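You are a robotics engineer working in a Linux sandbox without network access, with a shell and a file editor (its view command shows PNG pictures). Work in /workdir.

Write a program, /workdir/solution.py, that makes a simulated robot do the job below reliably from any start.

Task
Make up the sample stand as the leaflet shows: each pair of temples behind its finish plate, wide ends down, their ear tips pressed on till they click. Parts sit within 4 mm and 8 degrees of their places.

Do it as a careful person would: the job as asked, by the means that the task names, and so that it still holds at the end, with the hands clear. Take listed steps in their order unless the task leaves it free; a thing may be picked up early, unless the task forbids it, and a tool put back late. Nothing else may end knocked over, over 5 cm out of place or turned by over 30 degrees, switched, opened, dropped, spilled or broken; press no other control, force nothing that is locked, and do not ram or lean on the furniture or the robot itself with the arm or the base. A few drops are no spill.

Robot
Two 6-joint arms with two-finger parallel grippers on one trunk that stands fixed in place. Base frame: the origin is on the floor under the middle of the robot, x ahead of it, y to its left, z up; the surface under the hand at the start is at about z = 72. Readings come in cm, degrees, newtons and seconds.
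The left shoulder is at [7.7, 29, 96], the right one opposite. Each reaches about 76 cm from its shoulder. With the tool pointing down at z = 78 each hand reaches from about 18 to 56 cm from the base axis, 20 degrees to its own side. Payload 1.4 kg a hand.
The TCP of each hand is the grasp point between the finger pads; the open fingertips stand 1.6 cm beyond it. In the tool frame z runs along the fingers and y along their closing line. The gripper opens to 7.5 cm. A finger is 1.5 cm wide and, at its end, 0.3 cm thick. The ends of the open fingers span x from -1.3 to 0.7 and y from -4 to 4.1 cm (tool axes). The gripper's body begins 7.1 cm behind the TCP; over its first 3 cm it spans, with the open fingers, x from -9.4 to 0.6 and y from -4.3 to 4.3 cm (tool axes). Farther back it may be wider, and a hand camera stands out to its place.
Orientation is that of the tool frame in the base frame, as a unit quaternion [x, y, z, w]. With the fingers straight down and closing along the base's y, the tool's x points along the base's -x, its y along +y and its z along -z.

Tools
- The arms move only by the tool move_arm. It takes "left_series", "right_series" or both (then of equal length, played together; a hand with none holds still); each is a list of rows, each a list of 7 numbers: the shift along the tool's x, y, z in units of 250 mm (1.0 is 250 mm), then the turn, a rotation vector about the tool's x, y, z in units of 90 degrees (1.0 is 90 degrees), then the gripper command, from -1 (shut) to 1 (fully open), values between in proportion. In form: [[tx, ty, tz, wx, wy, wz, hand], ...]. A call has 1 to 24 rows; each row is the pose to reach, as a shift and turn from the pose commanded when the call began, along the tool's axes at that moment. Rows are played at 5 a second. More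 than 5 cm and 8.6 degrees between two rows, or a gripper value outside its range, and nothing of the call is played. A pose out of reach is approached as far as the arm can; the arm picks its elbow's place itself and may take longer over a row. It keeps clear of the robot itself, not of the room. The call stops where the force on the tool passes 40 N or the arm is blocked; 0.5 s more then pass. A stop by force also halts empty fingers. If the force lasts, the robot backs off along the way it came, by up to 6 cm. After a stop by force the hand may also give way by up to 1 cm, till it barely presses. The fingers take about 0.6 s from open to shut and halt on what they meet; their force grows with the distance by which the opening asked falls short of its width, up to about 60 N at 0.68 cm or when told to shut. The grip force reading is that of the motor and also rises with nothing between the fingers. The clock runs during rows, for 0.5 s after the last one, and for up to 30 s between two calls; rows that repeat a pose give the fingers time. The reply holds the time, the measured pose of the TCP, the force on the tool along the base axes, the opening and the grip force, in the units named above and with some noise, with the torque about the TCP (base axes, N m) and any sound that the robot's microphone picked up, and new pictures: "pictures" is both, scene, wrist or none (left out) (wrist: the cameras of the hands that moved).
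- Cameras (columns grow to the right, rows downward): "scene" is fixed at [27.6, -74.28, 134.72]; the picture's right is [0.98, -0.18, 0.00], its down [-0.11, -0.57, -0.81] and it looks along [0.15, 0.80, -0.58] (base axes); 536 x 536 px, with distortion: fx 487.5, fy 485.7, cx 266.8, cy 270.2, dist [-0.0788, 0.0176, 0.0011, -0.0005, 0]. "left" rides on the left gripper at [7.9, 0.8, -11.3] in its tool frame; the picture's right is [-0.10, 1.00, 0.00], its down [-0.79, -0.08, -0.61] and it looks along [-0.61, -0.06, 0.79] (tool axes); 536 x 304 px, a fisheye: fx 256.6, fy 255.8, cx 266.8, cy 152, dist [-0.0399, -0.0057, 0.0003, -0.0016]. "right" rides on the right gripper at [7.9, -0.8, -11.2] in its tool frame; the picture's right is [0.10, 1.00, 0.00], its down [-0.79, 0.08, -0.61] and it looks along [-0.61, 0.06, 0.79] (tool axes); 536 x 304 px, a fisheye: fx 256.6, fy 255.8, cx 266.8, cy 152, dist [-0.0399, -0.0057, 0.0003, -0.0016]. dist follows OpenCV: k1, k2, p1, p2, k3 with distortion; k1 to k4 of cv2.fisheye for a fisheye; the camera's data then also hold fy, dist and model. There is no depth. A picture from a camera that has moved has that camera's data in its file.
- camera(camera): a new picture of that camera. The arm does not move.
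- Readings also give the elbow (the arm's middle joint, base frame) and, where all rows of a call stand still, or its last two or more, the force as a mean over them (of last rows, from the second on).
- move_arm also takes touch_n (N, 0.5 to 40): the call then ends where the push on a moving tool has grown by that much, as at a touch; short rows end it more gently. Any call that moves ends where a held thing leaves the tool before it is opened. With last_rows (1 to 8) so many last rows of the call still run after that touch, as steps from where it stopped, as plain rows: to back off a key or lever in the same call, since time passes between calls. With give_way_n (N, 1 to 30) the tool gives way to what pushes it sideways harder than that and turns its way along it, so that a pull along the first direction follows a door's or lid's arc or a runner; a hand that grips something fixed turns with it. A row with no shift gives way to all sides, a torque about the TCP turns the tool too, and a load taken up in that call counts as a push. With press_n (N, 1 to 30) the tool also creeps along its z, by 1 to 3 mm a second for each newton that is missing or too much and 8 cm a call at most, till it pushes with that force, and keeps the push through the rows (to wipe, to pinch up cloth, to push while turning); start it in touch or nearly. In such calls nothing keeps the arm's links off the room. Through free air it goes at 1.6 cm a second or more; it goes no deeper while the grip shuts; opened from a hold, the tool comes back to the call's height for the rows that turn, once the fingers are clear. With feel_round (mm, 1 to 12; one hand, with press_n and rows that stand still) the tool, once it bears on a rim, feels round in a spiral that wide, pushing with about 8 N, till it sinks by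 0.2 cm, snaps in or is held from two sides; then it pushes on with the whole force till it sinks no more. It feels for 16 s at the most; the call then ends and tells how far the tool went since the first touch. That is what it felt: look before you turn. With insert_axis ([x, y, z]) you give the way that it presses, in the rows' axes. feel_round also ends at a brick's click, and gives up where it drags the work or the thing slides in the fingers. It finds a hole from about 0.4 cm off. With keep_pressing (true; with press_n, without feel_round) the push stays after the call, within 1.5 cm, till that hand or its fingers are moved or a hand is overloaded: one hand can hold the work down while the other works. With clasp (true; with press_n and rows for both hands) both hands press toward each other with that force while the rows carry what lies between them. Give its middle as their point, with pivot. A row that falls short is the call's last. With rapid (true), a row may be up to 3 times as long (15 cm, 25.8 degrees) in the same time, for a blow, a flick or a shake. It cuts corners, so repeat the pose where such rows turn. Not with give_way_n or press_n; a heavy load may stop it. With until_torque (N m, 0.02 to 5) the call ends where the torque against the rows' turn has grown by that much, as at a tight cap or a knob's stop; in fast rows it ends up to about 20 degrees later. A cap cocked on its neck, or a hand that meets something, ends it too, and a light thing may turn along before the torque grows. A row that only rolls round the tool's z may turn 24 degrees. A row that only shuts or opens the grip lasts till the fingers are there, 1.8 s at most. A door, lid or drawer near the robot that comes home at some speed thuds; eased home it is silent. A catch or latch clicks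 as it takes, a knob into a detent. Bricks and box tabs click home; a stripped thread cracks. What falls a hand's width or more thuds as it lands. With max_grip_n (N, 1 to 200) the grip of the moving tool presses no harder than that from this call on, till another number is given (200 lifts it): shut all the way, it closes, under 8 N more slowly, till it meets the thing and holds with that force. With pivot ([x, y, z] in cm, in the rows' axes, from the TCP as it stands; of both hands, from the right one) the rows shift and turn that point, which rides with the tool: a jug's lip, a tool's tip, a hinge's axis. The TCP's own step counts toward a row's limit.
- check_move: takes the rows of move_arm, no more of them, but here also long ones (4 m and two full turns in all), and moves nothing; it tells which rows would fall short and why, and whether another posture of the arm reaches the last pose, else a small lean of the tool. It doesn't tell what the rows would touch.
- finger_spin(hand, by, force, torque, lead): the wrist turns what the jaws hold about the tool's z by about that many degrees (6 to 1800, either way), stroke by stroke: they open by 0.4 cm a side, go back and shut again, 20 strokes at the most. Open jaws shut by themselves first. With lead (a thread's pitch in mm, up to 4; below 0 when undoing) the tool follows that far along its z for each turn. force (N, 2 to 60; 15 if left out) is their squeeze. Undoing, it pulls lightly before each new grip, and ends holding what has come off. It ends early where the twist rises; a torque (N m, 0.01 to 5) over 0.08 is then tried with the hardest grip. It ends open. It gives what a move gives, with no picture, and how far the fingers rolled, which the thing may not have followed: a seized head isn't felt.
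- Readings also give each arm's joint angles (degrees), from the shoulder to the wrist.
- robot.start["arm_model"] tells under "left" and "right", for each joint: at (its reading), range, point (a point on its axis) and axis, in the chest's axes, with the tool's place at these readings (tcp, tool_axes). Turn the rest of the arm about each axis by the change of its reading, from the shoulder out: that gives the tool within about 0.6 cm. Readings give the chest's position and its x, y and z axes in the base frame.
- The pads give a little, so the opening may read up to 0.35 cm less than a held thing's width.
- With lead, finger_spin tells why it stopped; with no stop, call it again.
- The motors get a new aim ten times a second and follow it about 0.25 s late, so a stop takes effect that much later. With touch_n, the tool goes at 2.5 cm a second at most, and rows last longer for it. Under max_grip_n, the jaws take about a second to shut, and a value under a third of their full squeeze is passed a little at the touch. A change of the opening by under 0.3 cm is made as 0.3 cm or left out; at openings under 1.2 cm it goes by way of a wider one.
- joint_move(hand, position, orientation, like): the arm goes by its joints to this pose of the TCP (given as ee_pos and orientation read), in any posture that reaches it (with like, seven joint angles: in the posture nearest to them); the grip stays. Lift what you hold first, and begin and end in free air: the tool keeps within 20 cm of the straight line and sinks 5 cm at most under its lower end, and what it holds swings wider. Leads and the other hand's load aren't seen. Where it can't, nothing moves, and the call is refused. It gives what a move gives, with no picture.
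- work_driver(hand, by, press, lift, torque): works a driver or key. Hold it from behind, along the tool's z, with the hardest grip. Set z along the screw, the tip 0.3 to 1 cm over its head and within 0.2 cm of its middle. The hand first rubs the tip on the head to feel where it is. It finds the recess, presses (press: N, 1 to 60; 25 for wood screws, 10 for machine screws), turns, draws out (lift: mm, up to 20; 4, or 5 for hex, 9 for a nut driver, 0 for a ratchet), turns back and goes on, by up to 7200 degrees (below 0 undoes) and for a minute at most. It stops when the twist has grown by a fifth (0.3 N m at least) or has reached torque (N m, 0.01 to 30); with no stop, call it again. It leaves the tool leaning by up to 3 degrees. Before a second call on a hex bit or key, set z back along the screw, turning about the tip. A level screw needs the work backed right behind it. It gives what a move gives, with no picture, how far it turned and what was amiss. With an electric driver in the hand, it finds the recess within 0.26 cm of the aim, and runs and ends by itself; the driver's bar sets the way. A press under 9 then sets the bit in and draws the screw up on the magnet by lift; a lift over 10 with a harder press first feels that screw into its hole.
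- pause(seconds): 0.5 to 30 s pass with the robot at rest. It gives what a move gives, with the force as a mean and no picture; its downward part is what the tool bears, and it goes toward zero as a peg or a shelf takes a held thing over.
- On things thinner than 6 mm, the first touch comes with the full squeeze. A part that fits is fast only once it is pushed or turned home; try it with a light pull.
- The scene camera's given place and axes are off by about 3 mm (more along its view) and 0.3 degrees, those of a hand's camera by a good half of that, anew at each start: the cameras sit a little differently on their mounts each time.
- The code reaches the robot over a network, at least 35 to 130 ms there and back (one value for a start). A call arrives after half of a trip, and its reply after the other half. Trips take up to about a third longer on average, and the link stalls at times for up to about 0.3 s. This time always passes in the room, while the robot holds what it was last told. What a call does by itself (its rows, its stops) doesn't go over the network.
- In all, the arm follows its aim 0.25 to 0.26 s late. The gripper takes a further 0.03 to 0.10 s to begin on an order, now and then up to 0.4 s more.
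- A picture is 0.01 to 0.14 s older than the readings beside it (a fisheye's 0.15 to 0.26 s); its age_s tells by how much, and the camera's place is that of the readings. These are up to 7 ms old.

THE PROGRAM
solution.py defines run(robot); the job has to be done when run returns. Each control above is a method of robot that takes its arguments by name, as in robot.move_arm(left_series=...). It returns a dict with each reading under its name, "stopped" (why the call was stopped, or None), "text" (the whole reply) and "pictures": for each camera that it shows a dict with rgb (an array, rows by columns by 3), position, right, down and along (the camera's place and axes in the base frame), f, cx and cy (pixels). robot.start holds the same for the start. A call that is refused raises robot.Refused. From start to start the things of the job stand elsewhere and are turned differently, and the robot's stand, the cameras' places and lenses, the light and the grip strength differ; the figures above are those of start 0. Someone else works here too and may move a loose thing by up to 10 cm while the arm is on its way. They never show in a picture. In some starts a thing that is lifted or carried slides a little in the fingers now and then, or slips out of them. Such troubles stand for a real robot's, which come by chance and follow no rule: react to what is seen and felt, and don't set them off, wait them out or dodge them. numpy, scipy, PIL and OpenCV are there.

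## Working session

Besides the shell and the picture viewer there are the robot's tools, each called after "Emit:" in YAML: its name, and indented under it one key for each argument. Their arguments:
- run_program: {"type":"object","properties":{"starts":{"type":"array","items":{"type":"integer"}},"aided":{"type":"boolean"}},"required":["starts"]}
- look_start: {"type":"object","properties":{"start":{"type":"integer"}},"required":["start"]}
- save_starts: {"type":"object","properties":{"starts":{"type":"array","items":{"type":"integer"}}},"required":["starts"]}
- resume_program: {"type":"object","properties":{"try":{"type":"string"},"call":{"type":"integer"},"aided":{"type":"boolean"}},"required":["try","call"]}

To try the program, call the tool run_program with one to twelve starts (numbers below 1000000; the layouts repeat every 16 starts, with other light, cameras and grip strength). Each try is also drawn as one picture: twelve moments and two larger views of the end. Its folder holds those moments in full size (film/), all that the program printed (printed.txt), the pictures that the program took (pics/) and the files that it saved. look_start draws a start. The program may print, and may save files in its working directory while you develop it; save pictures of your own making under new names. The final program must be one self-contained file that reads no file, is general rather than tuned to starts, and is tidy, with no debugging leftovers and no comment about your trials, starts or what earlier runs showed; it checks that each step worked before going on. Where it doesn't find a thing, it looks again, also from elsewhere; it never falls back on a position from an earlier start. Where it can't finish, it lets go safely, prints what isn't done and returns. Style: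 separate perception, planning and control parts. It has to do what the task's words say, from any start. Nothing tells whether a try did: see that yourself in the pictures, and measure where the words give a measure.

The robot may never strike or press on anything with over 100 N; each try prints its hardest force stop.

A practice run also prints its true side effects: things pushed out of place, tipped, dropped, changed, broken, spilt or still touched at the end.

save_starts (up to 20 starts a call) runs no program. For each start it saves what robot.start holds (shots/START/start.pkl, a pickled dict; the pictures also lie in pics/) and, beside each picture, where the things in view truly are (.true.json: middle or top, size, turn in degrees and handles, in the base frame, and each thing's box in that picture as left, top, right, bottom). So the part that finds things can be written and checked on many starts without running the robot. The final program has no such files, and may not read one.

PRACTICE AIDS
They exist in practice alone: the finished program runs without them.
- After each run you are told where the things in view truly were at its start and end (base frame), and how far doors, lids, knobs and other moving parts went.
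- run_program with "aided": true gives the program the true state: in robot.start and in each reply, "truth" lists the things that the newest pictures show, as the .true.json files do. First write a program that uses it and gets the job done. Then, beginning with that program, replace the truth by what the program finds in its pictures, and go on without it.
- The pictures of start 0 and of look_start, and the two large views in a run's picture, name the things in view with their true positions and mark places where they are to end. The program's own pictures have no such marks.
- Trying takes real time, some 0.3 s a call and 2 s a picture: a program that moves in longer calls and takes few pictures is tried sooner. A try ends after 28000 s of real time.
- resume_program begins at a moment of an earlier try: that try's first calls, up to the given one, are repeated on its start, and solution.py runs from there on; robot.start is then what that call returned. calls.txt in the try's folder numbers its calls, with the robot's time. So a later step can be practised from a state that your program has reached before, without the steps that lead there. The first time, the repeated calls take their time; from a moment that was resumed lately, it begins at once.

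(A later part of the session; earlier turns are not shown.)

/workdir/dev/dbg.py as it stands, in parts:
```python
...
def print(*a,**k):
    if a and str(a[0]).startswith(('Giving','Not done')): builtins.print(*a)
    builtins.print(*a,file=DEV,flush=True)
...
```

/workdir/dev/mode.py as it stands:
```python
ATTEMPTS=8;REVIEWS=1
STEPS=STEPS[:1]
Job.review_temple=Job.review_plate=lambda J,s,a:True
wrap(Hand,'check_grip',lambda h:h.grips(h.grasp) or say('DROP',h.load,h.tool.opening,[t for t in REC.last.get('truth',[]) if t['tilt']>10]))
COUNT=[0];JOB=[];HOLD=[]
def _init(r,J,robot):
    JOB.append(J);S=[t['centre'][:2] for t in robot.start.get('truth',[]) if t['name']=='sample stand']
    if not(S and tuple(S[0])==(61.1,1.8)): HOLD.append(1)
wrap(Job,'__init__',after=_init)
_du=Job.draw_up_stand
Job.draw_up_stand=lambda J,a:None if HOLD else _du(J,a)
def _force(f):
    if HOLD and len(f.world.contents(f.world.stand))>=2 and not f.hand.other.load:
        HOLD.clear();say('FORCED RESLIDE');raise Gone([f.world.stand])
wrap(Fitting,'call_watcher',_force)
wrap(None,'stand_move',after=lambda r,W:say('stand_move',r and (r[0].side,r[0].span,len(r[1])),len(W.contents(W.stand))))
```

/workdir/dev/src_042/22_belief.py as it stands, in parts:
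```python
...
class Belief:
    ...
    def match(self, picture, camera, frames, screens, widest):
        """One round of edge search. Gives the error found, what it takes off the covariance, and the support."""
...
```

```bash
cd /workdir; cat src/24_world.py
```

```text
# ======================================================================================
# Perception: the things of the job
# ======================================================================================

TABLE = 72.0
FINISHES = ("gold", "nickel", "copper", "black")
TIP_FOR = dict(zip(FINISHES, ("brown", "blue", "green", "red")))
COLUMN = dict(zip(FINISHES, (-10.8, -3.6, 3.6, 10.8)))
ROW = 2.6
LOWER_TIER, UPPER_TIER = 2.8, 3.8
STAND_SIZE = (29.2, 10.4)
BEVEL = 0.15  # the stand's lowest strip lies in its own shadow
STAND_SHAPE = Prism([(-5.2, BEVEL), (5.2, BEVEL), (5.2, UPPER_TIER), (0, UPPER_TIER), (0, LOWER_TIER), (-5.2, LOWER_TIER)],
                    29.2, [[0, 1, 4, 5], [1, 2, 3, 4]])
LEAFLET_SHAPE = Prism([(0, 0), (15, 0), (15, 25.8)], 42.4, spacing=0.8, padding=1.2)
RACK_FLOOR = 1.2
TIP_DEPTH = 2.45
SWAY_LIMIT = 0.31
PLATE_LEAN = (0, 0.03, 0, 4, 0, 0)  # how a plate may have come to rest in its slot
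PLATE_LEAN_LIMIT = 3.8
FIXTURE_PLAY = np.array([0.25, 0.25, 0, 0, 0, 0.8])  # seen from afar, one fixture tells little of where another is
PAD = np.array([-0.3, 0, 0.5])
MID_POSTURE = np.array([5, 25, 85, 70, 90, 0.0])  # the readings place the tool best around here
EIGHT_HOLES = list(itertools.product((-4.8, -1.6, 1.6, 4.8), (-2, 2)))


class Trouble(Exception):
    """A step did not work."""


class Gone(Trouble):
    """Fixtures are not where they were."""

    def __init__(self, fixtures):
        super().__init__(f"the {fixtures[0]} is not where it was")
        self.fixtures = fixtures


class Kind:
    """One kind of part and its rack. A part's frame is at the middle of its lower end."""

    def __init__(self, name, shape, size, colours, rack, holes, play):
        self.name, self.shape, self.colours, self.holes, self.play = name, shape, colours, holes, play
        self.width, self.thickness, self.length = size
        self.rack_size = rack
        self.facings = [np.eye(4), HALF_TURN] if isinstance(shape, Rod) else [np.eye(4)]


TEMPLE = Kind("temple", Rod([(0, 0.3, 0.1), (6.2, 0.27, 0.1), (7.3, 0.19, 0.1), (10.2, 0.18, 0.1), (10.4, 0.07, 0.05)], 5),
              (0.6, 0.2, 10.4), 2 * FINISHES, (13.35, 8.05, 3.1), EIGHT_HOLES, (0.03, 0.03, 0.01, 1.8, 0.4, 2))
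TIP = Kind("ear tip", Rod([(0, 0.37, 0.27), (2.4, 0.39, 0.28), (4.2, 0.5, 0.35), (4.8, 0.49, 0.35), (5.3, 0.35, 0.25),
                           (5.55, 0.12, 0.09)], 2.5),
           (1.0, 0.7, 5.6), 2 * tuple(TIP_FOR.values()), (13.4, 8.05, 2.45), EIGHT_HOLES, (0.02, 0.02, 0.01, 0.5, 0.5, 1))
PLATE = Kind("plate", block(4, 0.3, 3.2, spacing=0.25), (4.0, 0.3, 3.2), FINISHES, (12.5, 8.05, 1.85),
             list(itertools.product((-2.7, 2.7), (-2, 2))), (0.02, 0.02, 0.01, 0.7, 0.1, 0.4))
KINDS = (TEMPLE, TIP, PLATE)


class Fixture(Frame):
    """A thing that stands on the table: the stand, a rack or the leaflet."""

    def __init__(self, belief, name, shape, colour, kind=None):
        super().__init__(belief, np.eye(4), None, shape, colour)
        self.name, self.kind = name, kind
        self.found = self.known = False
        self.seen_by = ()

    def __str__(self):
        return self.name


class Seat:
    """A place for a part: its pose when home, how far that lies below the mouth, and the colour that belongs there."""

    def __init__(self, kind, frame, position, depth, colour=None):
        self.kind, self.frame, self.local, self.depth, self.colour = kind, frame, pose(position), depth, colour

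    @property
    def world(self):
        return self.frame.world @ self.local

    @property
    def fixture(self):
        return self.frame.lineage()[-1]


@functools.cache
def tip_seat(temple):
    return Seat(TIP, temple, (0, 0, TEMPLE.length - TIP_DEPTH), TIP_DEPTH, TIP_FOR[temple.colour])


class Part(Frame):
    def __init__(self, belief, seat, colour):
        super().__init__(belief, seat.local, seat.frame, seat.kind.shape, colour)
        self.kind, self.seat, self.lost = seat.kind, seat, False
        belief.doubt(self, self.kind.play)

    @property
    def found(self):
        return not self.lost and all(link.found for link in self.lineage() if isinstance(link, Fixture))

    @property
    def stack(self):
        """The part, and the one that it sits on."""
        return [link for link in self.lineage() if isinstance(link, Part)]

    def __str__(self):
        return f"{self.colour} {self.kind.name}"


def upright_place(tip):
    """An ear tip's pose on a temple that stands straight in its slot."""
    return tip.parent.seat.world @ tip.seat.local


def sway(tip):
    """How far an ear tip's middle lies behind its place, as its temple leans in the slot."""
    return apply(inverse(upright_place(tip)) @ tip.world, TIP.length / 2 * Z)[1]


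@functools.cache
def solids_at(tenths):
    return [Solid(piece) for piece in gripper_pieces(tenths / 10)]


def gripper_solids(opening):
    return solids_at(round(10 * opening))


class World:
    """What is known of the arms, the stand, the racks and the parts."""

    def __init__(self):
        self.belief = belief = Belief()
        self.tools, self.cameras, self.greys, self.seen_from = {}, {}, {}, {}
        for side in SIDES:
            tool = self.tools[side] = ToolFrame(belief, side, Frame(belief, np.eye(4)))
            tool.shape = OpenFingers()
            self.cameras[side] = Frame(belief, CAMERA_MOUNT[side], tool)
            belief.doubt(self.cameras[side], [0.16] * 6)
        self.stand = Fixture(belief, "stand", STAND_SHAPE, "tan")
        self.leaflet = Fixture(belief, "leaflet", LEAFLET_SHAPE, "white")
        self.racks = {kind: Fixture(belief, kind.name + " rack", block(*kind.rack_size, foot=0.04), "grey", kind) for kind in KINDS}
        self.fixtures = [self.stand, *self.racks.values(), self.leaflet]
        self.seats = [Seat(kind, rack, (x, y, RACK_FLOOR), kind.rack_size[2] - RACK_FLOOR)
                      for kind, rack in self.racks.items() for x, y in kind.holes]
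        colours = itertools.chain(*(kind.colours for kind in KINDS))
        self.parts = [Part(belief, seat, colour) for seat, colour in zip(self.seats, colours)]
        for finish, x in COLUMN.items():
            self.seats += [Seat(TEMPLE, self.stand, (x + offset, ROW, 2.0), UPPER_TIER - 2.0, finish) for offset in (-1.6, 1.6)]
            self.seats.append(Seat(PLATE, self.stand, (x, -ROW, 2.0), LOWER_TIER - 2.0, finish))
        self.slots = Frame(belief, np.eye(4), self.stand)
        self.focus = self.stand  # the fixture that is being worked at
        self.forget_places()

    def forget_places(self):
        """Drops all that has been learnt of the arms' errors and of where the fixtures stand."""
        belief = self.belief
        for fixture in self.fixtures:
            fixture.found, fixture.seen_by = False, ()
        for side, tool in self.tools.items():
            joints, tool.offsets, tool.parent.local = tool.joints, np.zeros(6), np.eye(4)
            belief.forget(tool.parent, (2, 0.7, 1, 0, 0, 0))
            belief.forget(tool, (0.8, 1.3, 1.3, 3.5, 1.5, 2.3))
            self.read_joints(side, MID_POSTURE)
            tcp = np.tile(tool.world[:3, 3], (3, 1))
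            belief.observe(belief.sensitivity(tool, None, tcp, np.eye(3)), np.zeros(3), 0.6)
            self.read_joints(side, joints)

    @property
    def linked(self):
        """Whether both hands have seen the same thing, so that each knows where the other's finds lie."""
        return any(len(set(fixture.seen_by)) == 2 for fixture in self.fixtures if fixture is not self.leaflet)

    @property
    def things(self):
        """The fixtures and parts whose places are known."""
        return [thing for thing in self.fixtures + self.parts if thing.found]

    @property
    def missing(self):
        """The fixtures that have to be found before the work can go on."""
        return [fixture for fixture in self.fixtures if not fixture.found and (fixture is self.stand or self.contents(fixture))]

    def part_in(self, seat):
        return next((part for part in self.parts if part.seat is seat), None)

    def free_seats(self, kind):
        return [seat for seat in self.seats if seat.kind is kind and seat.fixture.found and not self.part_in(seat)]

    def contents(self, fixture):
        return [part for part in self.parts if fixture in part.lineage()]

    def read_joints(self, side, joints):
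        self.tools[side].joints = joints
        self.tools[side].correct(np.zeros(6))

    def joints_to(self, side, place):
        """The joint readings at which the tool truly has this pose, or None."""
        tool = self.tools[side]
        joints = joints_for(side, inverse(tool.parent.world) @ place)
        return None if joints is None else joints - tool.offsets

    def tool_at(self, side, joints):
        tool = self.tools[side]
        return tool.parent.world @ forward(side, joints + tool.offsets)

    def screens(self, camera):
        """Everything that can hide an edge: owner, pose, solids and margin."""
        screens = [(thing, thing.world, thing.shape.solids, 0.08) for thing in self.things]
        for side, tool in self.tools.items():
            own = side == camera
            screens.append((tool, tool.world, gripper_solids(tool.opening)[:7 if own else None], 0.12 if own else 0.4))
        return screens

    def pixels(self, picture, points):
        return picture.project(apply(inverse(self.cameras[picture.name].world), points))

    def in_sight(self, picture, points, margin, but=()):
        """Which points the picture shows, if anything but the given owners can hide them."""
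        shown = picture.inside(self.pixels(picture, points))
        for owner, place, solids, _ in self.screens(picture.name):
            if owner not in but:
                local = apply(inverse(place), np.vstack([self.cameras[picture.name].world[:3, 3], points[shown]]))
                shown[shown] = ~np.any([solid.hides(local[0], local[1:], margin) for solid in solids], 0)
        return shown

    def colours_at(self, picture, points):
        return picture.at(self.pixels(picture, points)[:, None])[:, 0] if len(points) else np.zeros((0, 3))

    def balance(self, picture):
        """Takes the table's grey as the measure of the picture's colours."""
        points = np.array(list(itertools.product(np.arange(32, 72, 1.5), np.arange(-30, 33, 1.5), [TABLE])))
        picture.grey = self.greys.get(picture.name, picture.grey)
        colours = self.colours_at(picture, points[self.in_sight(picture, points, 0.4)])
        greyish = colours[(np.abs(colours) < (0.5, 0.12, 0.12)).all(1)]
        if len(greyish) > 15:
            picture.grey = self.greys[picture.name] = picture.grey + np.median(greyish, 0)

    def receive(self, side, data):
        """Makes a picture ready for fitting, and allows for the arms' travel since the last one."""
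        picture = Picture(side, data)
        self.read_joints(side, joints_for(side, picture.stated_pose @ inverse(CAMERA_MOUNT[side])))
        for tool in self.tools.values():
            travel = np.abs(tool.joints - self.seen_from.get(tool.side, tool.joints)).max()
            self.seen_from[tool.side] = tool.joints
            self.belief.doubt(tool, [min(0.03 + min(0.2 * travel, 0.04) + 0.008 * travel, 0.3)] * 6)
            self.belief.doubt(tool.parent, [min(0.01 + 0.003 * travel, 0.12)] * 3 + [0] * 3)
        self.balance(picture)
        return picture

    def fit(self, picture, frames, widths=(22, 5), screens=None):
        """Fits frames to a picture. Gives the support for each one in view."""
        gained, support = 0, {}
        for widest in widths:
            error, gained, support = self.belief.match(picture, self.cameras[picture.name], frames,
                                                       self.screens(picture.name) if screens is None else screens, widest)
            self.belief.correct(error)
        self.belief.covariance -= gained
        return support

    def calibrate_mount(self, picture):
        """Finds how the camera sits on its hand from the open fingers."""
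        self.fit(picture, [self.tools[picture.name]], (12, 3), [])

    def landmarks(self):
        """The stand, the racks, and the parts that stand in them without much play."""
        fixtures = [fixture for fixture in self.fixtures if fixture.found and fixture is not self.leaflet]
        return fixtures + [part for part in self.parts if part.kind is not TEMPLE and part.parent in fixtures and part.parent.known]

    def open_slots(self, picture):
        """The mouths of the stand's empty temple slots that a picture shows in full."""
        mouths = [seat.local[:3, 3] + seat.depth * Z for seat in self.free_seats(TEMPLE) if seat.frame is self.stand]
        return Dashes([mouth for mouth in mouths if self.stand.known and self.in_sight(
            picture, apply(self.stand.world, mouth + np.outer(np.linspace(-0.7, 0.7, 7), X)), 0.2, [self.stand]).all()])

    def amiss(self, picture, support, least):
        """The fixtures near by that a picture bears out less than that; the one being worked at has to fit better."""
        eye, poor = self.cameras[picture.name].world[:3, 3], []
        for fixture in self.fixtures:
            distance = np.linalg.norm(fixture.world[:3, 3] - eye)
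            if fixture in support and support[fixture].count > 70 and distance < 38:
                fit = min(support[fixture].mean, support[fixture].weakest + 0.15)
                if fixture.kind and distance < 20:  # from so close, a rack's grey edges are too soft to tell
                    fit = max(fit, np.mean([support[part].mean for part in self.contents(fixture) if part in support] or [1]))
                if fit < least + 0.1 * (fixture is self.focus):
                    poor.append(fixture)
        return poor

    def track(self, picture, subjects=(), widths=(22, 5)):
        """Fits landmarks and subjects to a picture and gives their support.

        A poor fit is tried again with more leeway. Where that fails too, nothing is taken from the picture.
        """
        belief = self.belief
        for fixture in self.fixtures:
            if fixture is not self.focus:
                belief.keep_doubt(fixture, self.focus, FIXTURE_PLAY)
        self.slots.shape = self.open_slots(picture)
        frames = list(dict.fromkeys([*self.landmarks(), self.slots, *subjects]))
        before = belief.snapshot()
        support = self.fit(picture, frames, widths)
        for leeway in (1, 2.5):
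            poor, best = self.amiss(picture, support, 0.28), belief.snapshot()
            if not poor:
                break
            belief.restore(before)
            belief.doubt(self.tools[picture.name], [0.4 * leeway] * 6)
            for fixture in poor:
                belief.doubt(fixture, 2 * leeway * FIXTURE_PLAY)
            wider = self.fit(picture, frames, (35, 10, 3))
            if backing(wider) > 1.1 * backing(support):
                support = wider
            else:
                belief.restore(best)
        gone = self.amiss(picture, support, 0.15)
        if gone:
            belief.restore(before)
            raise Gone(gone)
        return support

    def refind(self, picture, temple):
        """Allows for a standing temple having tipped to another lean, if a picture bears that out clearly better."""
        before = self.belief.snapshot()
        old = self.belief.match(picture, self.cameras[picture.name], [temple], self.screens(picture.name), 3)[2].get(temple)
        if old and old.count >= 12 and old.mean < 0.4:
            self.stand_in(temple, temple.seat)
            new = self.fit(picture, [temple]).get(temple)
            if not new or new.mean < old.mean + 0.14:
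                self.belief.restore(before)

    def loosen(self, fixture):
        """Allows for a fixture having been nudged."""
        self.belief.doubt(fixture, (0.06, 0.06, 0, 0, 0, 0.2))

    def expect_changes_at(self, seat):
        """Allows for what may have happened around a seat since it was last seen. Gives the parts there."""
        self.focus = seat.fixture
        self.loosen(seat.fixture)
        radius = 11 if seat.kind is TIP else 5.8
        near = [part for part in self.contents(seat.fixture) if np.linalg.norm((part.world - seat.world)[:2, 3]) < radius]
        for part in near:
            self.stand_in(part, part.seat, turn_of(part.local) / 2)
        return sorted(near, key=lambda part: np.linalg.norm((part.world - seat.world)[:2, 3]))

    def take_into(self, part, tool):
        """Has a part ride with a hand, midway between the fingers that have shut on it."""
        self.belief.doubt(part, part.kind.play)
        self.belief.reparent(part, tool)
        part.seat = None
        self.centre_between_fingers(part)

    def centre_between_fingers(self, part):
        tool = part.parent
        point = apply(part.world, [apply(inverse(part.local), PAD)[2] * Z])
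        gap = -apply(inverse(tool.world), point)[:, 1]
        self.belief.observe(self.belief.sensitivity(part, tool, point, tool.world[None, :3, 1]), gap, 0.05)

    def rest_on(self, part, seat):
        """Takes in that a held part's foot has come down on the rim of a seat."""
        foot = part.world[None, :3, 3]
        gap = seat.depth - 0.03 - apply(inverse(seat.world), foot)[:, 2]
        self.belief.observe(self.belief.sensitivity(part, seat.frame, foot, Z[None]), gap, 0.06)

    def settle_into(self, part, seat):
        """Takes a part to stand in a seat from now on, leaning as it was last seen."""
        rotation = seat.frame.world[:3, :3].T @ part.world[:3, :3]
        lean = turn_of(rotation @ about(2, 180 * (rotation[0, 0] < 0)))
        limit = 2 * np.array(part.kind.play[3:])
        self.stand_in(part, seat, np.clip(lean, -limit, limit))

    def stand_in(self, part, seat, lean=(0, 0, 0)):
        """Takes a part to stand in a seat, with all the play that it has there."""
        part.local, part.parent, part.seat = seat.local @ pose(rotation=turn(lean)), seat.frame, seat
        self.belief.forget(part, part.kind.play)
```

```bash
cd /workdir; cat src/30_planning.py; ls runs/042_start213/pics | wc -l; ls runs/042_start213/pics | grep png | tail -130 | tr '\n' ' '
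```

```text
# ======================================================================================
# Planning
# ======================================================================================

ARM_MARGIN = 5
ABOVE_ALL = 87.5
GRASP_DEPTHS = {TEMPLE: (2.6, 4.2, 5.2), TIP: (2.2,), PLATE: (1.15,)}
FINGER_CORNER = np.array([0.6, 0, 1.6])
BRIDGE = 3.0
STOPOVER_COST = 4
WORTH_A_MOVE = 5
RESTING_SWAY = 0.21
ELBOW_BENDS = np.array([75, 44])  # a straighter arm makes small moves less well, and then runs out of reach
TRUNK = Solid(corners((-20, -46, 0), (16.5, 46, 85.3)))
CHEST = Solid(corners((-20, -28, 85), (8, 28, 150)))
PARK = {side: np.array([-45, 18, 83, 78, 90, 0.0]) for side in SIDES}


def link_spheres(world, side, joints):
    """The links from the elbow to the wrist, as centres and radii."""
    tool = world.tools[side]
    points = apply(tool.parent.world, chain(side, joints + tool.offsets)[1])
    centres = np.vstack([np.linspace(points[2], points[3], 7), points[4]])
    return np.column_stack([centres, np.full(len(centres), 4.2)])


class Room:
    """The obstacles for one arm; with alone, the other arm is taken to be out of the way."""

    def __init__(self, world, side, without=(), alone=False):
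        self.world, self.side = world, side
        self.floor = ABOVE_ALL if world.missing else TABLE
        things = [(frame.shape, frame.world) for frame in world.things
                  if frame not in without and frame.parent is not world.tools[side]]
        self.points = np.vstack([np.column_stack([apply(place, shape.spheres[:, :3]), shape.spheres[:, 3]])
                                 for shape, place in things] + [np.zeros((0, 4))])
        self.solids = [(solid, inverse(place)) for shape, place in things for solid in shape.solids]
        if not alone:
            other = world.tools[OTHER[side]]
            hand = apply(other.world, np.vstack([solid.filling for solid in gripper_solids(other.opening)]))
            spheres = np.vstack([link_spheres(world, other.side, other.joints), np.pad(hand, ((0, 0), (0, 1)))])
            self.points = np.vstack([self.points, spheres + (0, 0, 0, ARM_MARGIN)])
            self.solids += [(solid, inverse(other.world)) for solid in gripper_solids(other.opening)]

    def hand_clearance(self, place, opening, limit=2.5):
        """The gap between the gripper and anything else, up to a limit."""
        local = apply(inverse(place), self.points[:, :3])
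        gap = limit
        for solid in gripper_solids(opening):
            reach = gap + self.points[:, 3:]
            near = ((local > solid.points.min(0) - reach) & (local < solid.points.max(0) + reach)).all(1)
            body = apply(place, solid.filling)
            gap = min(gap, body[:, 2].min() - self.floor, TRUNK.distance(body).min(),
                      np.min(solid.distance(local[near]) - self.points[near, 3], initial=limit))
        return gap

    def load_clearance(self, shape, place):
        points = apply(place, shape.spheres[:, :3])
        gaps = [solid.distance(apply(back, points)) for solid, back in self.solids] + [points[:, 2] - self.floor]
        return (np.min(gaps, 0) - shape.spheres[:, 3]).min()

    def clearance(self, joints, opening, load=None):
        place = self.world.tool_at(self.side, joints)
        links = link_spheres(self.world, self.side, joints)
        gaps = cdist(links[:, :3], self.points[:, :3]) - links[:, 3:] - self.points[:, 3]
        gap = min(self.hand_clearance(place, opening), np.min(gaps, initial=np.inf),
                  (links[:, 2] - links[:, 3]).min() - self.floor, CHEST.distance(links[-1, :3]) - links[-1, 3])
        if load:
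            gap = min(gap, self.load_clearance(load.shape, place @ load.local))
        return gap


class Grasp:
    """How a hand holds a part: the tool's pose in the part's frame, and the opening on the way to it.

    The depth is how far the fingers' ends lie below the part's top.
    """

    def __init__(self, kind, side, yaw, pitch, depth, roll=0):
        self.side, self.yaw, self.pitch, self.depth = side, yaw, pitch, depth
        by_edges = yaw % 180 == 90
        rotation = about(2, yaw) @ about(0, roll) @ about(1, -pitch) @ POINTING_DOWN
        self.tool = pose(-rotation @ PAD, rotation)
        finger_end = apply(self.tool, [FINGER_CORNER, (-0.55, 0, 1.6), (-1.5, 0, 0.7)])[:, 2].min()
        self.tool = raised(self.tool, kind.length - depth - finger_end)
        self.span = kind.width if by_edges else kind.thickness
        if kind is TEMPLE and by_edges:
            self.span = 2 * np.interp(kind.length - depth, *kind.shape.sections.T[:2])
        self.opening = self.span + (0.8 if kind is PLATE and by_edges else 1.3)
        sight = apply(inverse(self.tool), -0.5 * Z) - CAMERA_MOUNT[side][:3, 3]
        out_of_view = max(9 - np.degrees(np.arctan2(-sight[0], sight[2])), 0)
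        self.cost = (((pitch - 15) / 40) ** 2 + 0.15 * (GRASP_DEPTHS[kind][-1] - depth) + 0.4 * out_of_view
                     + 0.8 * (kind is not PLATE and not by_edges))

    def __str__(self):
        return f"{self.side} hand, yaw {self.yaw}, pitch {self.pitch}, depth {self.depth}"


@functools.cache
def grasps_of(kind):
    return [Grasp(kind, *choice) for choice in itertools.product(SIDES, (0, 90, 180, 270), range(-40, 76, 4), GRASP_DEPTHS[kind])]


def stance_cost(room, place, grasp, strictness=1):
    """How awkward it is to come down to this pose of the tool and work there; inf if it can't be done."""
    rise = max(grasp.depth + 1.2, 4)
    joints = [room.world.joints_to(room.side, raised(place, height)) for height in (0, rise)]
    spare = min(joint_room(q) for q in joints)
    if spare < 3.5 * strictness:
        return np.inf
    gap = 2.5
    for height, opening in itertools.product(np.linspace(0, rise, 4), (grasp.opening, grasp.span)):
        gap = room.hand_clearance(raised(place, height), opening, gap)
        if gap <= 0.15 * strictness:
            return np.inf
    straightness = np.maximum(ELBOW_BENDS - min(q[2] for q in joints), 0) / (28, 8)
    return 6 / spare + 0.6 / gap + straightness @ straightness


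class Transfers:
    """What it costs to take one part from seat to seat, with each grasp of its kind."""

    def __init__(self, world, part):
        self.world, self.part, self.grasps = world, part, grasps_of(part.kind)
        self.rooms = {side: Room(world, side, [part], alone=True) for side in SIDES}
        self.stance = functools.cache(self.stance)

    def stance(self, seat, turned, grasp):
        place = self.part.world if seat is self.part.seat else seat.world
        return stance_cost(self.rooms[grasp.side], place @ self.part.kind.facings[turned] @ grasp.tool, grasp)

    def between(self, origin, seat):
        """Grasps that work at both seats, each with its cost."""
        options = [(grasp.cost + self.stance(origin, 0, grasp)
                    + min(self.stance(seat, turned, grasp) for turned in range(len(self.part.kind.facings))), grasp)
                   for grasp in self.grasps if self.stance(origin, 0, grasp) < np.inf]
        return [option for option in options if option[0] < np.inf]

    def stopovers(self, seat):
        """Free seats in which the part could be gripped anew, each with the cost of going on to the seat."""
        return [(other, STOPOVER_COST + min(cost for cost, _ in options)) for other in self.world.free_seats(seat.kind)
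                if other is not seat for options in [self.between(other, seat)] if options]


def picks_for(world, seat):
    """Ways to fetch a part for a seat, best first: cost, part and grasp."""
    tables = [Transfers(world, part) for part in world.parts
              if part.kind is seat.kind and part.seat and part.colour == seat.colour != part.seat.colour]
    picks = [(cost, table.part, grasp) for table in tables for cost, grasp in table.between(table.part.seat, seat)]
    if min((pick[0] for pick in picks), default=np.inf) > STOPOVER_COST + 4:
        picks += [(cost + onward, table.part, grasp) for table in tables for other, onward in table.stopovers(seat)
                  for cost, grasp in table.between(table.part.seat, other)]
    return sorted(picks, key=lambda pick: pick[0])


def resting_place(tip):
    """Where to bring an ear tip that leans too far: just past upright, so that its temple rests on the slot's other rim."""
    return upright_place(tip) @ pose(-np.sign(sway(tip)) * RESTING_SWAY * Y)


def cages_for(world, tip):
    """Ways to close the fingers before and behind an ear tip without gripping or twisting it, each with its cost."""
    rooms = {side: Room(world, side, tip.stack, alone=True) for side in SIDES}
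    head, options = TIP.shape.points[TIP.shape.points[:, 2] > 4], []
    for side, yaw, skew, roll, pitch in itertools.product(SIDES, (0, 180), (0, -4, 4), range(-21, 22, 7), range(-36, 67, 6)):
        cage = Grasp(TIP, side, yaw + skew, pitch, 1.6, roll)
        across = apply(inverse(cage.tool), head)[:, 1]
        cage.tool = cage.tool @ pose((across.min() + across.max()) / 2 * Y)
        cage.span, cage.opening = np.ptp(across) + 0.12, np.ptp(across) + 2.4
        cost = cage.cost + (skew / 5) ** 2 + (roll / 12) ** 2
        options.append((cost + stance_cost(rooms[side], resting_place(tip) @ cage.tool, cage), cage))
    return [option for option in options if option[0] < np.inf]


def destination(world, part, grasp, seat):
    """Where and facing which way to put a held part: in its seat, else where it can be gripped anew; or None.

    With no seat given, any free one will do, best in the rack.
    """
    room = Room(world, grasp.side, alone=True)

    def best(options):
        ways = [(onward + stance_cost(room, other.world @ facing @ inverse(part.local), grasp, 0.5), other, facing)
                for other, onward in options for facing in part.kind.facings]
        return min((way for way in ways if way[0] < np.inf), key=lambda way: way[0], default=None)

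    if seat:
        way = best([(seat, 0)]) or best(Transfers(world, part).stopovers(seat))
    else:
        way = best([(other, STOPOVER_COST * (other.fixture is world.stand)) for other in world.free_seats(part.kind)])
    return way and way[1:]


def spot_on_table(room, part):
    """Joint angles at which a held part stands on a free spot of the table, or None."""
    for x, y, yaw in itertools.product(range(36, 66, 4), range(-36, 37, 4), range(0, 360, 30)):
        joints = room.world.joints_to(room.side, pose((x, y, TABLE + 0.5), about(2, yaw)) @ inverse(part.local))
        if joint_room(joints) > 5 and room.clearance(joints, 3) > 1 and room.clearance(joints, 3, part) > 0:
            return joints
    return None


def stand_survey(world, rotation, spots):
    """For the stand turned one way and set on each spot: its gap to other things, and how awkward it is to work at."""
    ring = np.array([(1, 1), (-1, 1), (-1, -1), (1, -1)]) * STAND_SIZE / 2
    outline = spots[..., None, :] + np.vstack(np.linspace(ring, np.roll(ring, 1, 0), 20)) @ rotation[:, :2].T + Z / 2
    gaps = [fixture.shape.solids[0].distance(apply(inverse(fixture.world), outline)).min(-1)
            for fixture in world.fixtures if fixture.found and fixture is not world.stand]
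    slots = spots[..., None, :] + np.array([seat.local[:3, 3] for seat in world.seats if seat.colour]) @ rotation.T
    reach = np.min([np.linalg.norm((slots - shoulder(side))[..., :2], axis=-1) for side in SIDES], 0).max(-1)
    askew = np.degrees(np.arccos(np.clip(rotation[0, 1], -1, 1)))
    too_far, too_near = np.maximum(reach - 52, 0), np.maximum(39 - slots[..., 0].min(-1), 0)
    return np.min(gaps, 0), (too_far / 3) ** 2 + (too_near / 2) ** 2 + (askew / 15) ** 2


def stand_path(world):
    """Poses through which to slide the stand to where it is handiest, each with what is gained there."""
    start, shifts = world.stand.world, np.arange(-16, 17)
    spots = start[:3, 3] + np.stack(np.meshgrid(shifts, shifts, [0], indexing="ij"), -1)[:, :, 0]
    rotations = [start[:3, :3] @ about(2, angle) for angle in range(-200, 201, 5)]
    gap, awkward = np.stack([stand_survey(world, rotation, spots) for rotation in rotations], 1)
    origin = tuple(np.array(gap.shape) // 2)
    toll = np.where(gap < min(gap[origin], 1.4), np.inf, np.maximum(3.5 - gap, 0) ** 2)
    steps = np.linalg.norm(np.indices((3, 3, 3)) - 1, axis=0)
    effort = np.full(gap.shape, np.inf)
    effort[origin] = 0
    for _ in range(60):
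        effort = np.minimum(effort, grey_erosion(effort, structure=-steps, mode="nearest") + toll)
    cells = [np.unravel_index(np.argmin(awkward + 0.6 * toll + 0.03 * effort), gap.shape)]
    effort = np.pad(effort, 1, constant_values=np.inf)
    while cells[-1] != origin:
        around = effort[tuple(slice(index, index + 3) for index in cells[-1])] + np.where(steps, steps, np.inf)
        cells.append(tuple(np.add(cells[-1], np.unravel_index(np.argmin(around), around.shape)) - 1))
    return [(pose(spots[x, y], rotations[angle]), awkward[origin] - awkward[angle, x, y]) for angle, x, y in cells[::-1]]


class StandGrip:
    """How a hand holds the stand: across its upper tier, or by the bridge between its middle plate slots."""

    def __init__(self, side, yaw, pitch, x):
        by_bridge = yaw == 90
        rotation = about(2, yaw) @ about(1, -pitch) @ POINTING_DOWN
        corner = (x, -ROW, LOWER_TIER - 0.3) if by_bridge else (x, ROW, LOWER_TIER)
        self.side, self.tool = side, pose(corner - rotation @ FINGER_CORNER, rotation)
        self.span = BRIDGE if by_bridge else 2 * ROW
        self.cost = 12 + abs(pitch - 42) / 3 if by_bridge else pitch / 6 + abs(x)


def stand_move(world):
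    """The grip with which to slide the stand, and the poses on its way; None if little can be gained."""
    path, gains = zip(*stand_path(world))
    ways = [*itertools.product((0, 180), (0, 12, 24), (0, -4, 4)), *((90, pitch, 0) for pitch in (30, 36, 42, 48))]
    riders, options = world.contents(world.stand), []
    for side in SIDES if gains[-1] > WORTH_A_MOVE else ():
        room = Room(world, side, [world.stand, *riders], alone=True)
        aboard = Room(world, side, [thing for thing in world.things if thing not in riders], alone=True)
        for grip in (StandGrip(side, *way) for way in ways):
            if min(aboard.hand_clearance(raised(path[0] @ grip.tool, height), 7.5) for height in range(0, 13, 2)) < 1:
                continue
            least = 25
            for count, (place, gain) in enumerate(zip(path, gains), 1):
                least = min(least, *(joint_room(world.joints_to(side, raised(place @ grip.tool, height))) for height in (0, 4)))
                if least < 8 or room.hand_clearance(place @ grip.tool, 7.5) < 1:
                    break
                if gain > WORTH_A_MOVE:
                    options.append((3 * count + least - grip.cost, grip, path[:count]))
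    return max(options, key=lambda option: option[0])[1:] if options else None


def line_to(world, side, start, end, spacing=1.0):
    """Joint angles along a straight move of the tool, or None if it leaves the arm's reach."""
    shift, spin = end[:3, 3] - start[:3, 3], turn_of(end @ inverse(start))
    count = int(np.ceil(max(np.linalg.norm(shift) / spacing, np.linalg.norm(spin) / 5, 1)))
    path = [world.joints_to(side, pose(start[:3, 3] + share * shift, turn(share * spin) @ start[:3, :3]))
            for share in np.arange(1, count + 1) / count]
    return path if min(joint_room(q) for q in path) > 0.5 else None


def route(room, start, goal, opening, load=None):
    """Legs of joint way points from start to goal that keep clear of everything, or None."""
    world, side = room.world, room.side
    ends = [(world.tool_at(side, q)[:3, 3], room.clearance(q, opening, load)) for q in (start, goal)]

    def wanted(joints):
        point = world.tool_at(side, joints)[:3, 3]
        return min(2.2, *(gap - 0.15 + 0.22 * max(np.linalg.norm(point - end) - 1.5, 0) for end, gap in ends))

    def free(a, b):
        shares = np.linspace(0, 1, 2 + int(np.abs(b - a).max() / 1.5))[1:]
        steps = [a + share * (b - a) for share in shares]
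        return all(room.clearance(q, opening, load) >= wanted(q) for q in steps[::6] + steps)

    def rises(joints, gap):
        """Ways up from an end, which draw back toward the shoulder where the arm has to."""
        ways = [[joints]]
        for _ in range(14):
            for retreat, lean in itertools.product((0, 0.5, 1.2), (0, 3)):
                place = raised(world.tool_at(side, ways[-1][-1]), 1.5)
                inward = unit((shoulder(side) - place[:3, 3]) * (1, 1, 0))
                step = world.joints_to(side, pose(place[:3, 3] + retreat * inward, turn(lean * np.cross(Z, inward)) @ place[:3, :3]))
                if joint_room(step) > min(4, joint_room(joints)) and room.clearance(step, opening, load) > min(gap - 0.3, 1.5):
                    ways.append(ways[-1] + [step])
                    break
        return ways[::-2]

    if free(start, goal):
        return [[goal]]
    pairs = sorted(itertools.product(rises(start, ends[0][1]), rises(goal, ends[1][1])), key=lambda pair: len(pair[0] + pair[1]))
    for up, down in pairs:
        if free(up[-1], down[-1]):
            return [leg for leg in (up[1:], down[-1:], down[-2::-1]) if leg]
    random = np.random.default_rng(0)
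    for _ in range(150):
        up, down = pairs[random.integers(len(pairs))]
        middle = (up[-1] + down[-1]) / 2 + random.normal((0, -12, 0, 0, 0, 0), 14)
        if joint_room(middle) > 2 and free(up[-1], middle) and free(middle, down[-1]):
            return [leg for leg in (up[1:], [middle], down[-1:], down[-2::-1]) if leg]
    return None


def viewpoint(room, target, distance, swing=0):
    """Joint angles from which the hand's camera has the target in the clear part of its picture, or None."""
    offset = target - shoulder(room.side)
    for pitch in range(0, 75, 3):
        rotation = about(2, np.degrees(np.arctan2(offset[1], offset[0])) + swing) @ about(1, -pitch) @ POINTING_DOWN
        eye = target - distance * rotation @ about(1, -24) @ Z
        joints = room.world.joints_to(room.side, pose(eye - rotation @ CAMERA_MOUNT[room.side][:3, 3], rotation))
        if joint_room(joints) > 5 and room.clearance(joints, 7.5) > 2.4:
            return joints
    return None


def vantage(room, points, subjects, rival, row, shunned):
    """Joint angles from which the hand's camera sees points clear of all but the subjects, or None.

    The view should cross the one from the rival eye, so that the two together tell depth, meet the
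    row's direction at a slant, so that thin parts show well, and keep away from the shunned eyes.
    """
    world, target = room.world, points.mean(0)
    options = []
    for azimuth, elevation, distance in itertools.product(range(-180, 180, 6), (18, 28, 38, 50), (21, 26, 32, 39)):
        rotation = about(2, azimuth) @ about(1, elevation - 62) @ POINTING_DOWN
        sight = rotation @ about(1, -28) @ Z
        eye = target - distance * sight
        joints = world.joints_to(room.side, pose(eye - rotation @ CAMERA_MOUNT[room.side][:3, 3], rotation))
        if joint_room(joints) > 5 and joints[1] > -32 and 38 < joints[2] < 132:
            level = unit(sight * (1, 1, 0))
            crossing = abs(np.cross(level, unit((target - rival) * (1, 1, 0)))[2])
            travel = np.abs(joints - world.tools[room.side].joints).max()
            cost = distance / 25 / np.clip(crossing, 0.01, 0.75) + 5 * (abs(level @ row) - 0.72) ** 2 + elevation / 150 + travel / 250
            cost += sum(np.exp(-(np.linalg.norm(unit(target - other) - sight) / 0.2) ** 2) for other in shunned)
            options.append((cost, eye, joints))
    screens = [(inverse(place), solids, owner) for owner, place, solids, _ in world.screens(room.side)
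               if owner not in subjects and owner is not world.tools[room.side]]

    def hidden(eye):
        beyond = points + 8 * unit(points - eye)
        return sum(np.any([solid.hides(apply(back, eye), apply(back, beyond if slim else points), 0.25 * slim)
                           for solid in solids], 0)
                   for back, solids, owner in screens for slim in [isinstance(owner.shape, Rod)]).astype(bool).mean()

    best, least = None, np.inf
    for cost, eye, joints in sorted(options, key=lambda option: option[0]):
        if cost >= least:
            break
        if room.clearance(joints, 7.5) > 2.4:
            cost += 4 * hidden(eye)
            if cost < least:
                best, least = joints, cost
    return best
770
650_right.png 654_right.png 657_left.png 659_left.png 660_right.png 661_left.png 663_right.png 664_left.png 668_right.png 669_left.png 671_right.png 672_left.png 683_right.png 688_left.png 691_left.png 693_left.png 696_left.png 699_left.png 701_left.png 704_right.png 706_right.png 707_left.png 708_right.png 710_left.png 711_right.png 714_left.png 715_right.png 718_left.png 719_right.png 731_left.png 735_right.png 737_right.png 739_right.png 742_right.png 746_right.png 750_left.png 752_left.png 753_right.png 754_left.png 756_right.png 757_left.png 760_right.png 761_left.png 763_right.png 764_left.png 773_right.png 776_right.png 779_right.png 781_right.png 783_right.png 786_right.png 788_right.png 790_left.png 793_left.png 794_right.png 795_left.png 797_right.png 798_left.png 800_right.png 801_left.png 803_right.png 804_left.png 815_right.png 818_right.png 820_right.png 822_right.png 825_right.png 827_right.png 829_left.png 831_left.png 832_right.png 833_left.png 835_right.png 836_left.png 841_right.png 842_left.png 846_right.png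 847_left.png 849_right.png 850_left.png 859_right.png 862_right.png 864_right.png 866_right.png 869_right.png 872_right.png 874_right.png 876_left.png 878_left.png 879_right.png 880_left.png 882_right.png 883_left.png 887_right.png 888_left.png 892_right.png 893_left.png 895_right.png 896_left.png 899_right.png 900_left.png 910_right.png 913_right.png 915_right.png 917_right.png 920_right.png 922_right.png 924_left.png 926_left.png 927_right.png 928_left.png 930_right.png 931_left.png 935_right.png 936_left.png 938_right.png 939_left.png 941_right.png 942_left.png 944_right.png 945_left.png 955_right.png 958_right.png 963_right.png 965_right.png 972_right.png 981_right.png 983_right.png 990_right.png 995_right.png 
```

```bash
cd /workdir; ls runs/042_start213/pics | grep png | sort -n | tail -45 | tr '\n' ' '; echo; tail -165 runs/042_start213/calls.txt | cut -c1-60 | paste - - - | head -70
cat > t90.py <<'EOF'
import cv2, numpy as np, sys, glob, os, re
run=sys.argv[1]; lo=int(sys.argv[2]); hi=int(sys.argv[3])
fs=sorted([f for f in glob.glob(f'runs/{run}/pics/*.png') if lo<=int(re.match(r'\d+',os.path.basename(f)).group())<=hi], key=lambda f:int(re.match(r'\d+',os.path.basename(f)).group()))
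ims=[]
for f in fs[:12]:
    im=cv2.imread(f)
    if im.shape[0]!=304: continue
    cv2.putText(im,os.path.basename(f),(5,20),0,0.6,(0,0,255),2); ims.append(im)
while len(ims)%3: ims.append(np.zeros_like(ims[0]))
cv2.imwrite('/tmp/m.png',np.vstack([np.hstack(ims[i:i+3]) for i in range(0,len(ims),3)]))
EOF
python t90.py 042_start213 955 1040
```

```text
1020_right.png 1024_right.png 1033_right.png 1040_right.png 1042_right.png 1044_right.png 1050_right.png 1052_right.png 1054_right.png 1062_right.png 1069_right.png 1075_right.png 1080_left.png 1084_right.png 1086_left.png 1088_right.png 1090_left.png 1092_right.png 1094_right.png 1096_left.png 1098_left.png 1100_right.png 1104_right.png 1114_right.png 1116_right.png 1118_right.png 1119_right.png 1125_left.png 1129_right.png 1131_left.png 1133_right.png 1135_left.png 1137_right.png 1139_right.png 1141_left.png 1143_left.png 1145_right.png 1149_right.png 1155_right.png 1157_right.png 1159_right.png 1161_right.png 1168_right.png 1170_right.png 1172_right.png 
949 1531.2 s camera	950 1536.3 s move_arm	951 1536.3 s camera
952 1541.2 s move_arm	953 1541.2 s camera	954 1545.8 s move_arm
955 1545.8 s camera	956 1550.4 s move_arm	957 1550.5 s camera
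958 1555.7 s move_arm	959 1555.7 s camera	960 1560.0 s move_arm
961 1565.7 s move_arm	962 1565.8 s camera	963 1568.3 s move_arm
964 1569.1 s joint_move	965 1572.6 s move_arm	966 1575.0 s move_arm
967 1575.7 s joint_move	968 1581.0 s move_arm	969 1583.8 s move_arm
970 1589.2 s move_arm	971 1589.2 s camera	972 1592.3 s move_arm
973 1593.0 s joint_move	974 1595.4 s move_arm	975 1596.2 s joint_move
976 1599.1 s move_arm	977 1601.2 s move_arm	978 1601.3 s camera
979 1602.3 s pause	980 1602.4 s camera	981 1603.5 s pause
982 1603.5 s camera	983 1605.1 s joint_move	984 1607.5 s move_arm
985 1608.2 s joint_move	986 1611.1 s move_arm	987 1613.2 s move_arm
988 1613.3 s camera	989 1614.4 s pause	990 1614.4 s camera
991 1615.5 s pause	992 1615.5 s camera	993 1616.5 s joint_move
994 1618.5 s move_arm	995 1620.9 s move_arm	996 1621.7 s joint_move
997 1626.9 s move_arm	998 1629.9 s move_arm	999 1635.2 s move_arm
1000 1635.3 s camera	1001 1637.7 s move_arm	1002 1638.5 s joint_move
1003 1640.9 s move_arm	1004 1641.7 s joint_move	1005 1644.8 s move_arm
1006 1646.9 s move_arm	1007 1647.0 s camera	1008 1649.0 s move_arm
1009 1650.2 s move_arm	1010 1651.4 s move_arm	1011 1652.5 s move_arm
1012 1652.6 s camera	1013 1654.1 s joint_move	1014 1657.4 s move_arm
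1015 1658.1 s joint_move	1016 1662.4 s move_arm	1017 1662.5 s camera
1018 1669.2 s move_arm	1019 1673.5 s move_arm	1020 1677.4 s move_arm
1021 1677.4 s camera	1022 1685.8 s move_arm	1023 1685.8 s camera
1024 1690.7 s move_arm	1025 1690.8 s camera	1026 1696.3 s move_arm
1027 1696.3 s camera	1028 1701.2 s move_arm	1029 1701.3 s camera
1030 1706.2 s move_arm	1031 1706.2 s camera	1032 1710.9 s move_arm
1033 1710.9 s camera	1034 1715.7 s move_arm	1035 1715.8 s camera
1036 1721.0 s move_arm	1037 1721.1 s camera	1038 1725.6 s move_arm
1039 1729.0 s move_arm	1040 1732.2 s move_arm	1041 1732.2 s camera
1042 1734.8 s move_arm	1043 1735.6 s joint_move	1044 1739.0 s move_arm
1045 1741.4 s move_arm	1046 1742.2 s joint_move	1047 1747.6 s move_arm
1048 1750.4 s move_arm	1049 1755.6 s move_arm	1050 1755.7 s camera
1051 1756.7 s pause	1052 1756.8 s camera	1053 1757.8 s pause
1054 1757.9 s camera	1055 1758.9 s camera	1056 1762.5 s move_arm
1057 1763.3 s joint_move	1058 1766.1 s move_arm	1059 1766.9 s joint_move
1060 1771.1 s move_arm	1061 1771.2 s camera	1062 1773.7 s move_arm
1063 1778.0 s move_arm	1064 1781.6 s move_arm	1065 1781.7 s camera
1066 1786.6 s move_arm	1067 1786.6 s camera	1068 1790.7 s move_arm
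1069 1790.7 s camera	1070 1795.4 s move_arm	1071 1795.4 s camera
1072 1799.4 s move_arm	1073 1799.5 s camera	1074 1804.2 s move_arm
1075 1804.2 s camera	1076 1808.7 s move_arm	1077 1808.8 s camera
1078 1813.2 s move_arm	1079 1813.3 s camera	1080 1818.4 s move_arm
1081 1818.4 s camera	1082 1822.8 s move_arm	1083 1826.7 s move_arm
1084 1829.9 s move_arm	1085 1829.9 s camera	1086 1831.9 s move_arm
1087 1833.0 s move_arm	1088 1834.2 s move_arm	1089 1835.7 s move_arm
1090 1835.7 s camera	1091 1836.8 s pause	1092 1836.8 s camera
1093 1837.9 s pause	1094 1838.0 s camera	1095 1840.5 s move_arm
1096 1840.5 s camera	1097 1843.4 s move_arm	1098 1844.2 s joint_move
1099 1846.5 s move_arm	1100 1847.3 s joint_move	1101 1850.2 s move_arm
1102 1852.3 s move_arm	1103 1852.3 s camera	1104 1853.4 s pause
1105 1853.5 s camera	1106 1854.5 s pause	1107 1854.6 s camera
1108 1857.6 s move_arm	1109 1858.3 s joint_move	1110 1861.8 s move_arm
1111 1864.4 s move_arm	1112 1865.1 s joint_move	1113 1870.4 s move_arm
```

View /tmp/m.png

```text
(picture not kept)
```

```bash
cd /workdir; cat dev/mode_plate.py; cat mk.sh; python - <<'EOF'
from PIL import Image
im=Image.open('runs/042_start214/film.png'); print(im.size)
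EOF
for s in 212 213 214 215 216 217 218 219 220 221 222 223; do echo "== $s $(tail -1 runs/042_start$s/calls.txt)"; cat runs/042_start$s/printed.txt | sort | uniq -c; done
```

```text
ATTEMPTS=6;REVIEWS=3
STEPS=STEPS[-1:]
Job.review_temple=lambda J,s,a:True
wrap(Hand,'check_grip',lambda h:h.grips(h.grasp) or say('DROP',h.load,h.tool.opening,[t for t in REC.last.get('truth',[]) if t['tilt']>10]))
DONE=set()
def _tilt(f):
    if f.seat.colour in ('nickel','black') and f.seat.colour==f.part.colour and f.part not in DONE:
        DONE.add(f.part);say('FORCED TILT');c=pose(1.6*Z)
        f.part.local=f.part.local@c@pose(rotation=about(0,9 if len(DONE)%2 else -9))@inverse(c)
wrap(Fitting,'push_home',_tilt)
#!/bin/bash
# ./mk.sh [final | RUN N]; dev/mode.py (if present) is appended to dev builds
cd /workdir
if [ "$1" = final ]; then cat src/*.py > solution.py
elif [ -n "$1" ]; then (cat src/*.py; echo "REPLAY=('$(ls -d /workdir/runs/$1*|head -1)/log.pkl',$2)"; cat dev/dbg.py dev/mode.py 2>/dev/null) > solution.py
else cat src/*.py dev/dbg.py dev/mode.py > solution.py 2>/dev/null; fi
python -m py_compile solution.py
(1280, 1000)
== 212 1638 2378.9 s move_arm
      1 Trying again: the blue ear tip did not go in
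      2 Trying again: the blue ear tip went past its temple
== 213 1113 1870.4 s move_arm
      1 Giving up: too many attempts failed
      1 Not done: gold plate, nickel plate, copper plate, black plate, the final check
     10 Trying again: the gold plate is not to be seen where it should be
      1 Trying again: the plate rack is not where it was
      3 Trying again: the right hand does not reach that far
      4 Trying again: the stand does not follow the fingers
== 214 1494 2355.6 s move_arm
== 215 1603 2355.4 s move_arm
      1 Trying again: the brown ear tip went past its temple
      1 Trying again: the stand is not where it was
== 216 1980 2920.5 s move_arm
      2 Trying again: the gold plate is not to be seen where it should be
== 217 1469 2201.2 s move_arm
      1 Trying again: the green ear tip did not go in
      1 Trying again: the green ear tip went past its temple
== 218 1307 1968.7 s move_arm
== 219 1477 2302.5 s move_arm
      2 Trying again: the blue ear tip went past its temple
      1 Trying again: the gold plate did not go in
      1 Trying again: the nickel plate did not go in
== 220 1573 2264.3 s move_arm
      1 Trying again: the brown ear tip went past its temple
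== 221 1340 2018.1 s move_arm
== 222 1342 2055.7 s move_arm
== 223 1570 2481.1 s move_arm
      1 Trying again: the nickel temple went past its place
```

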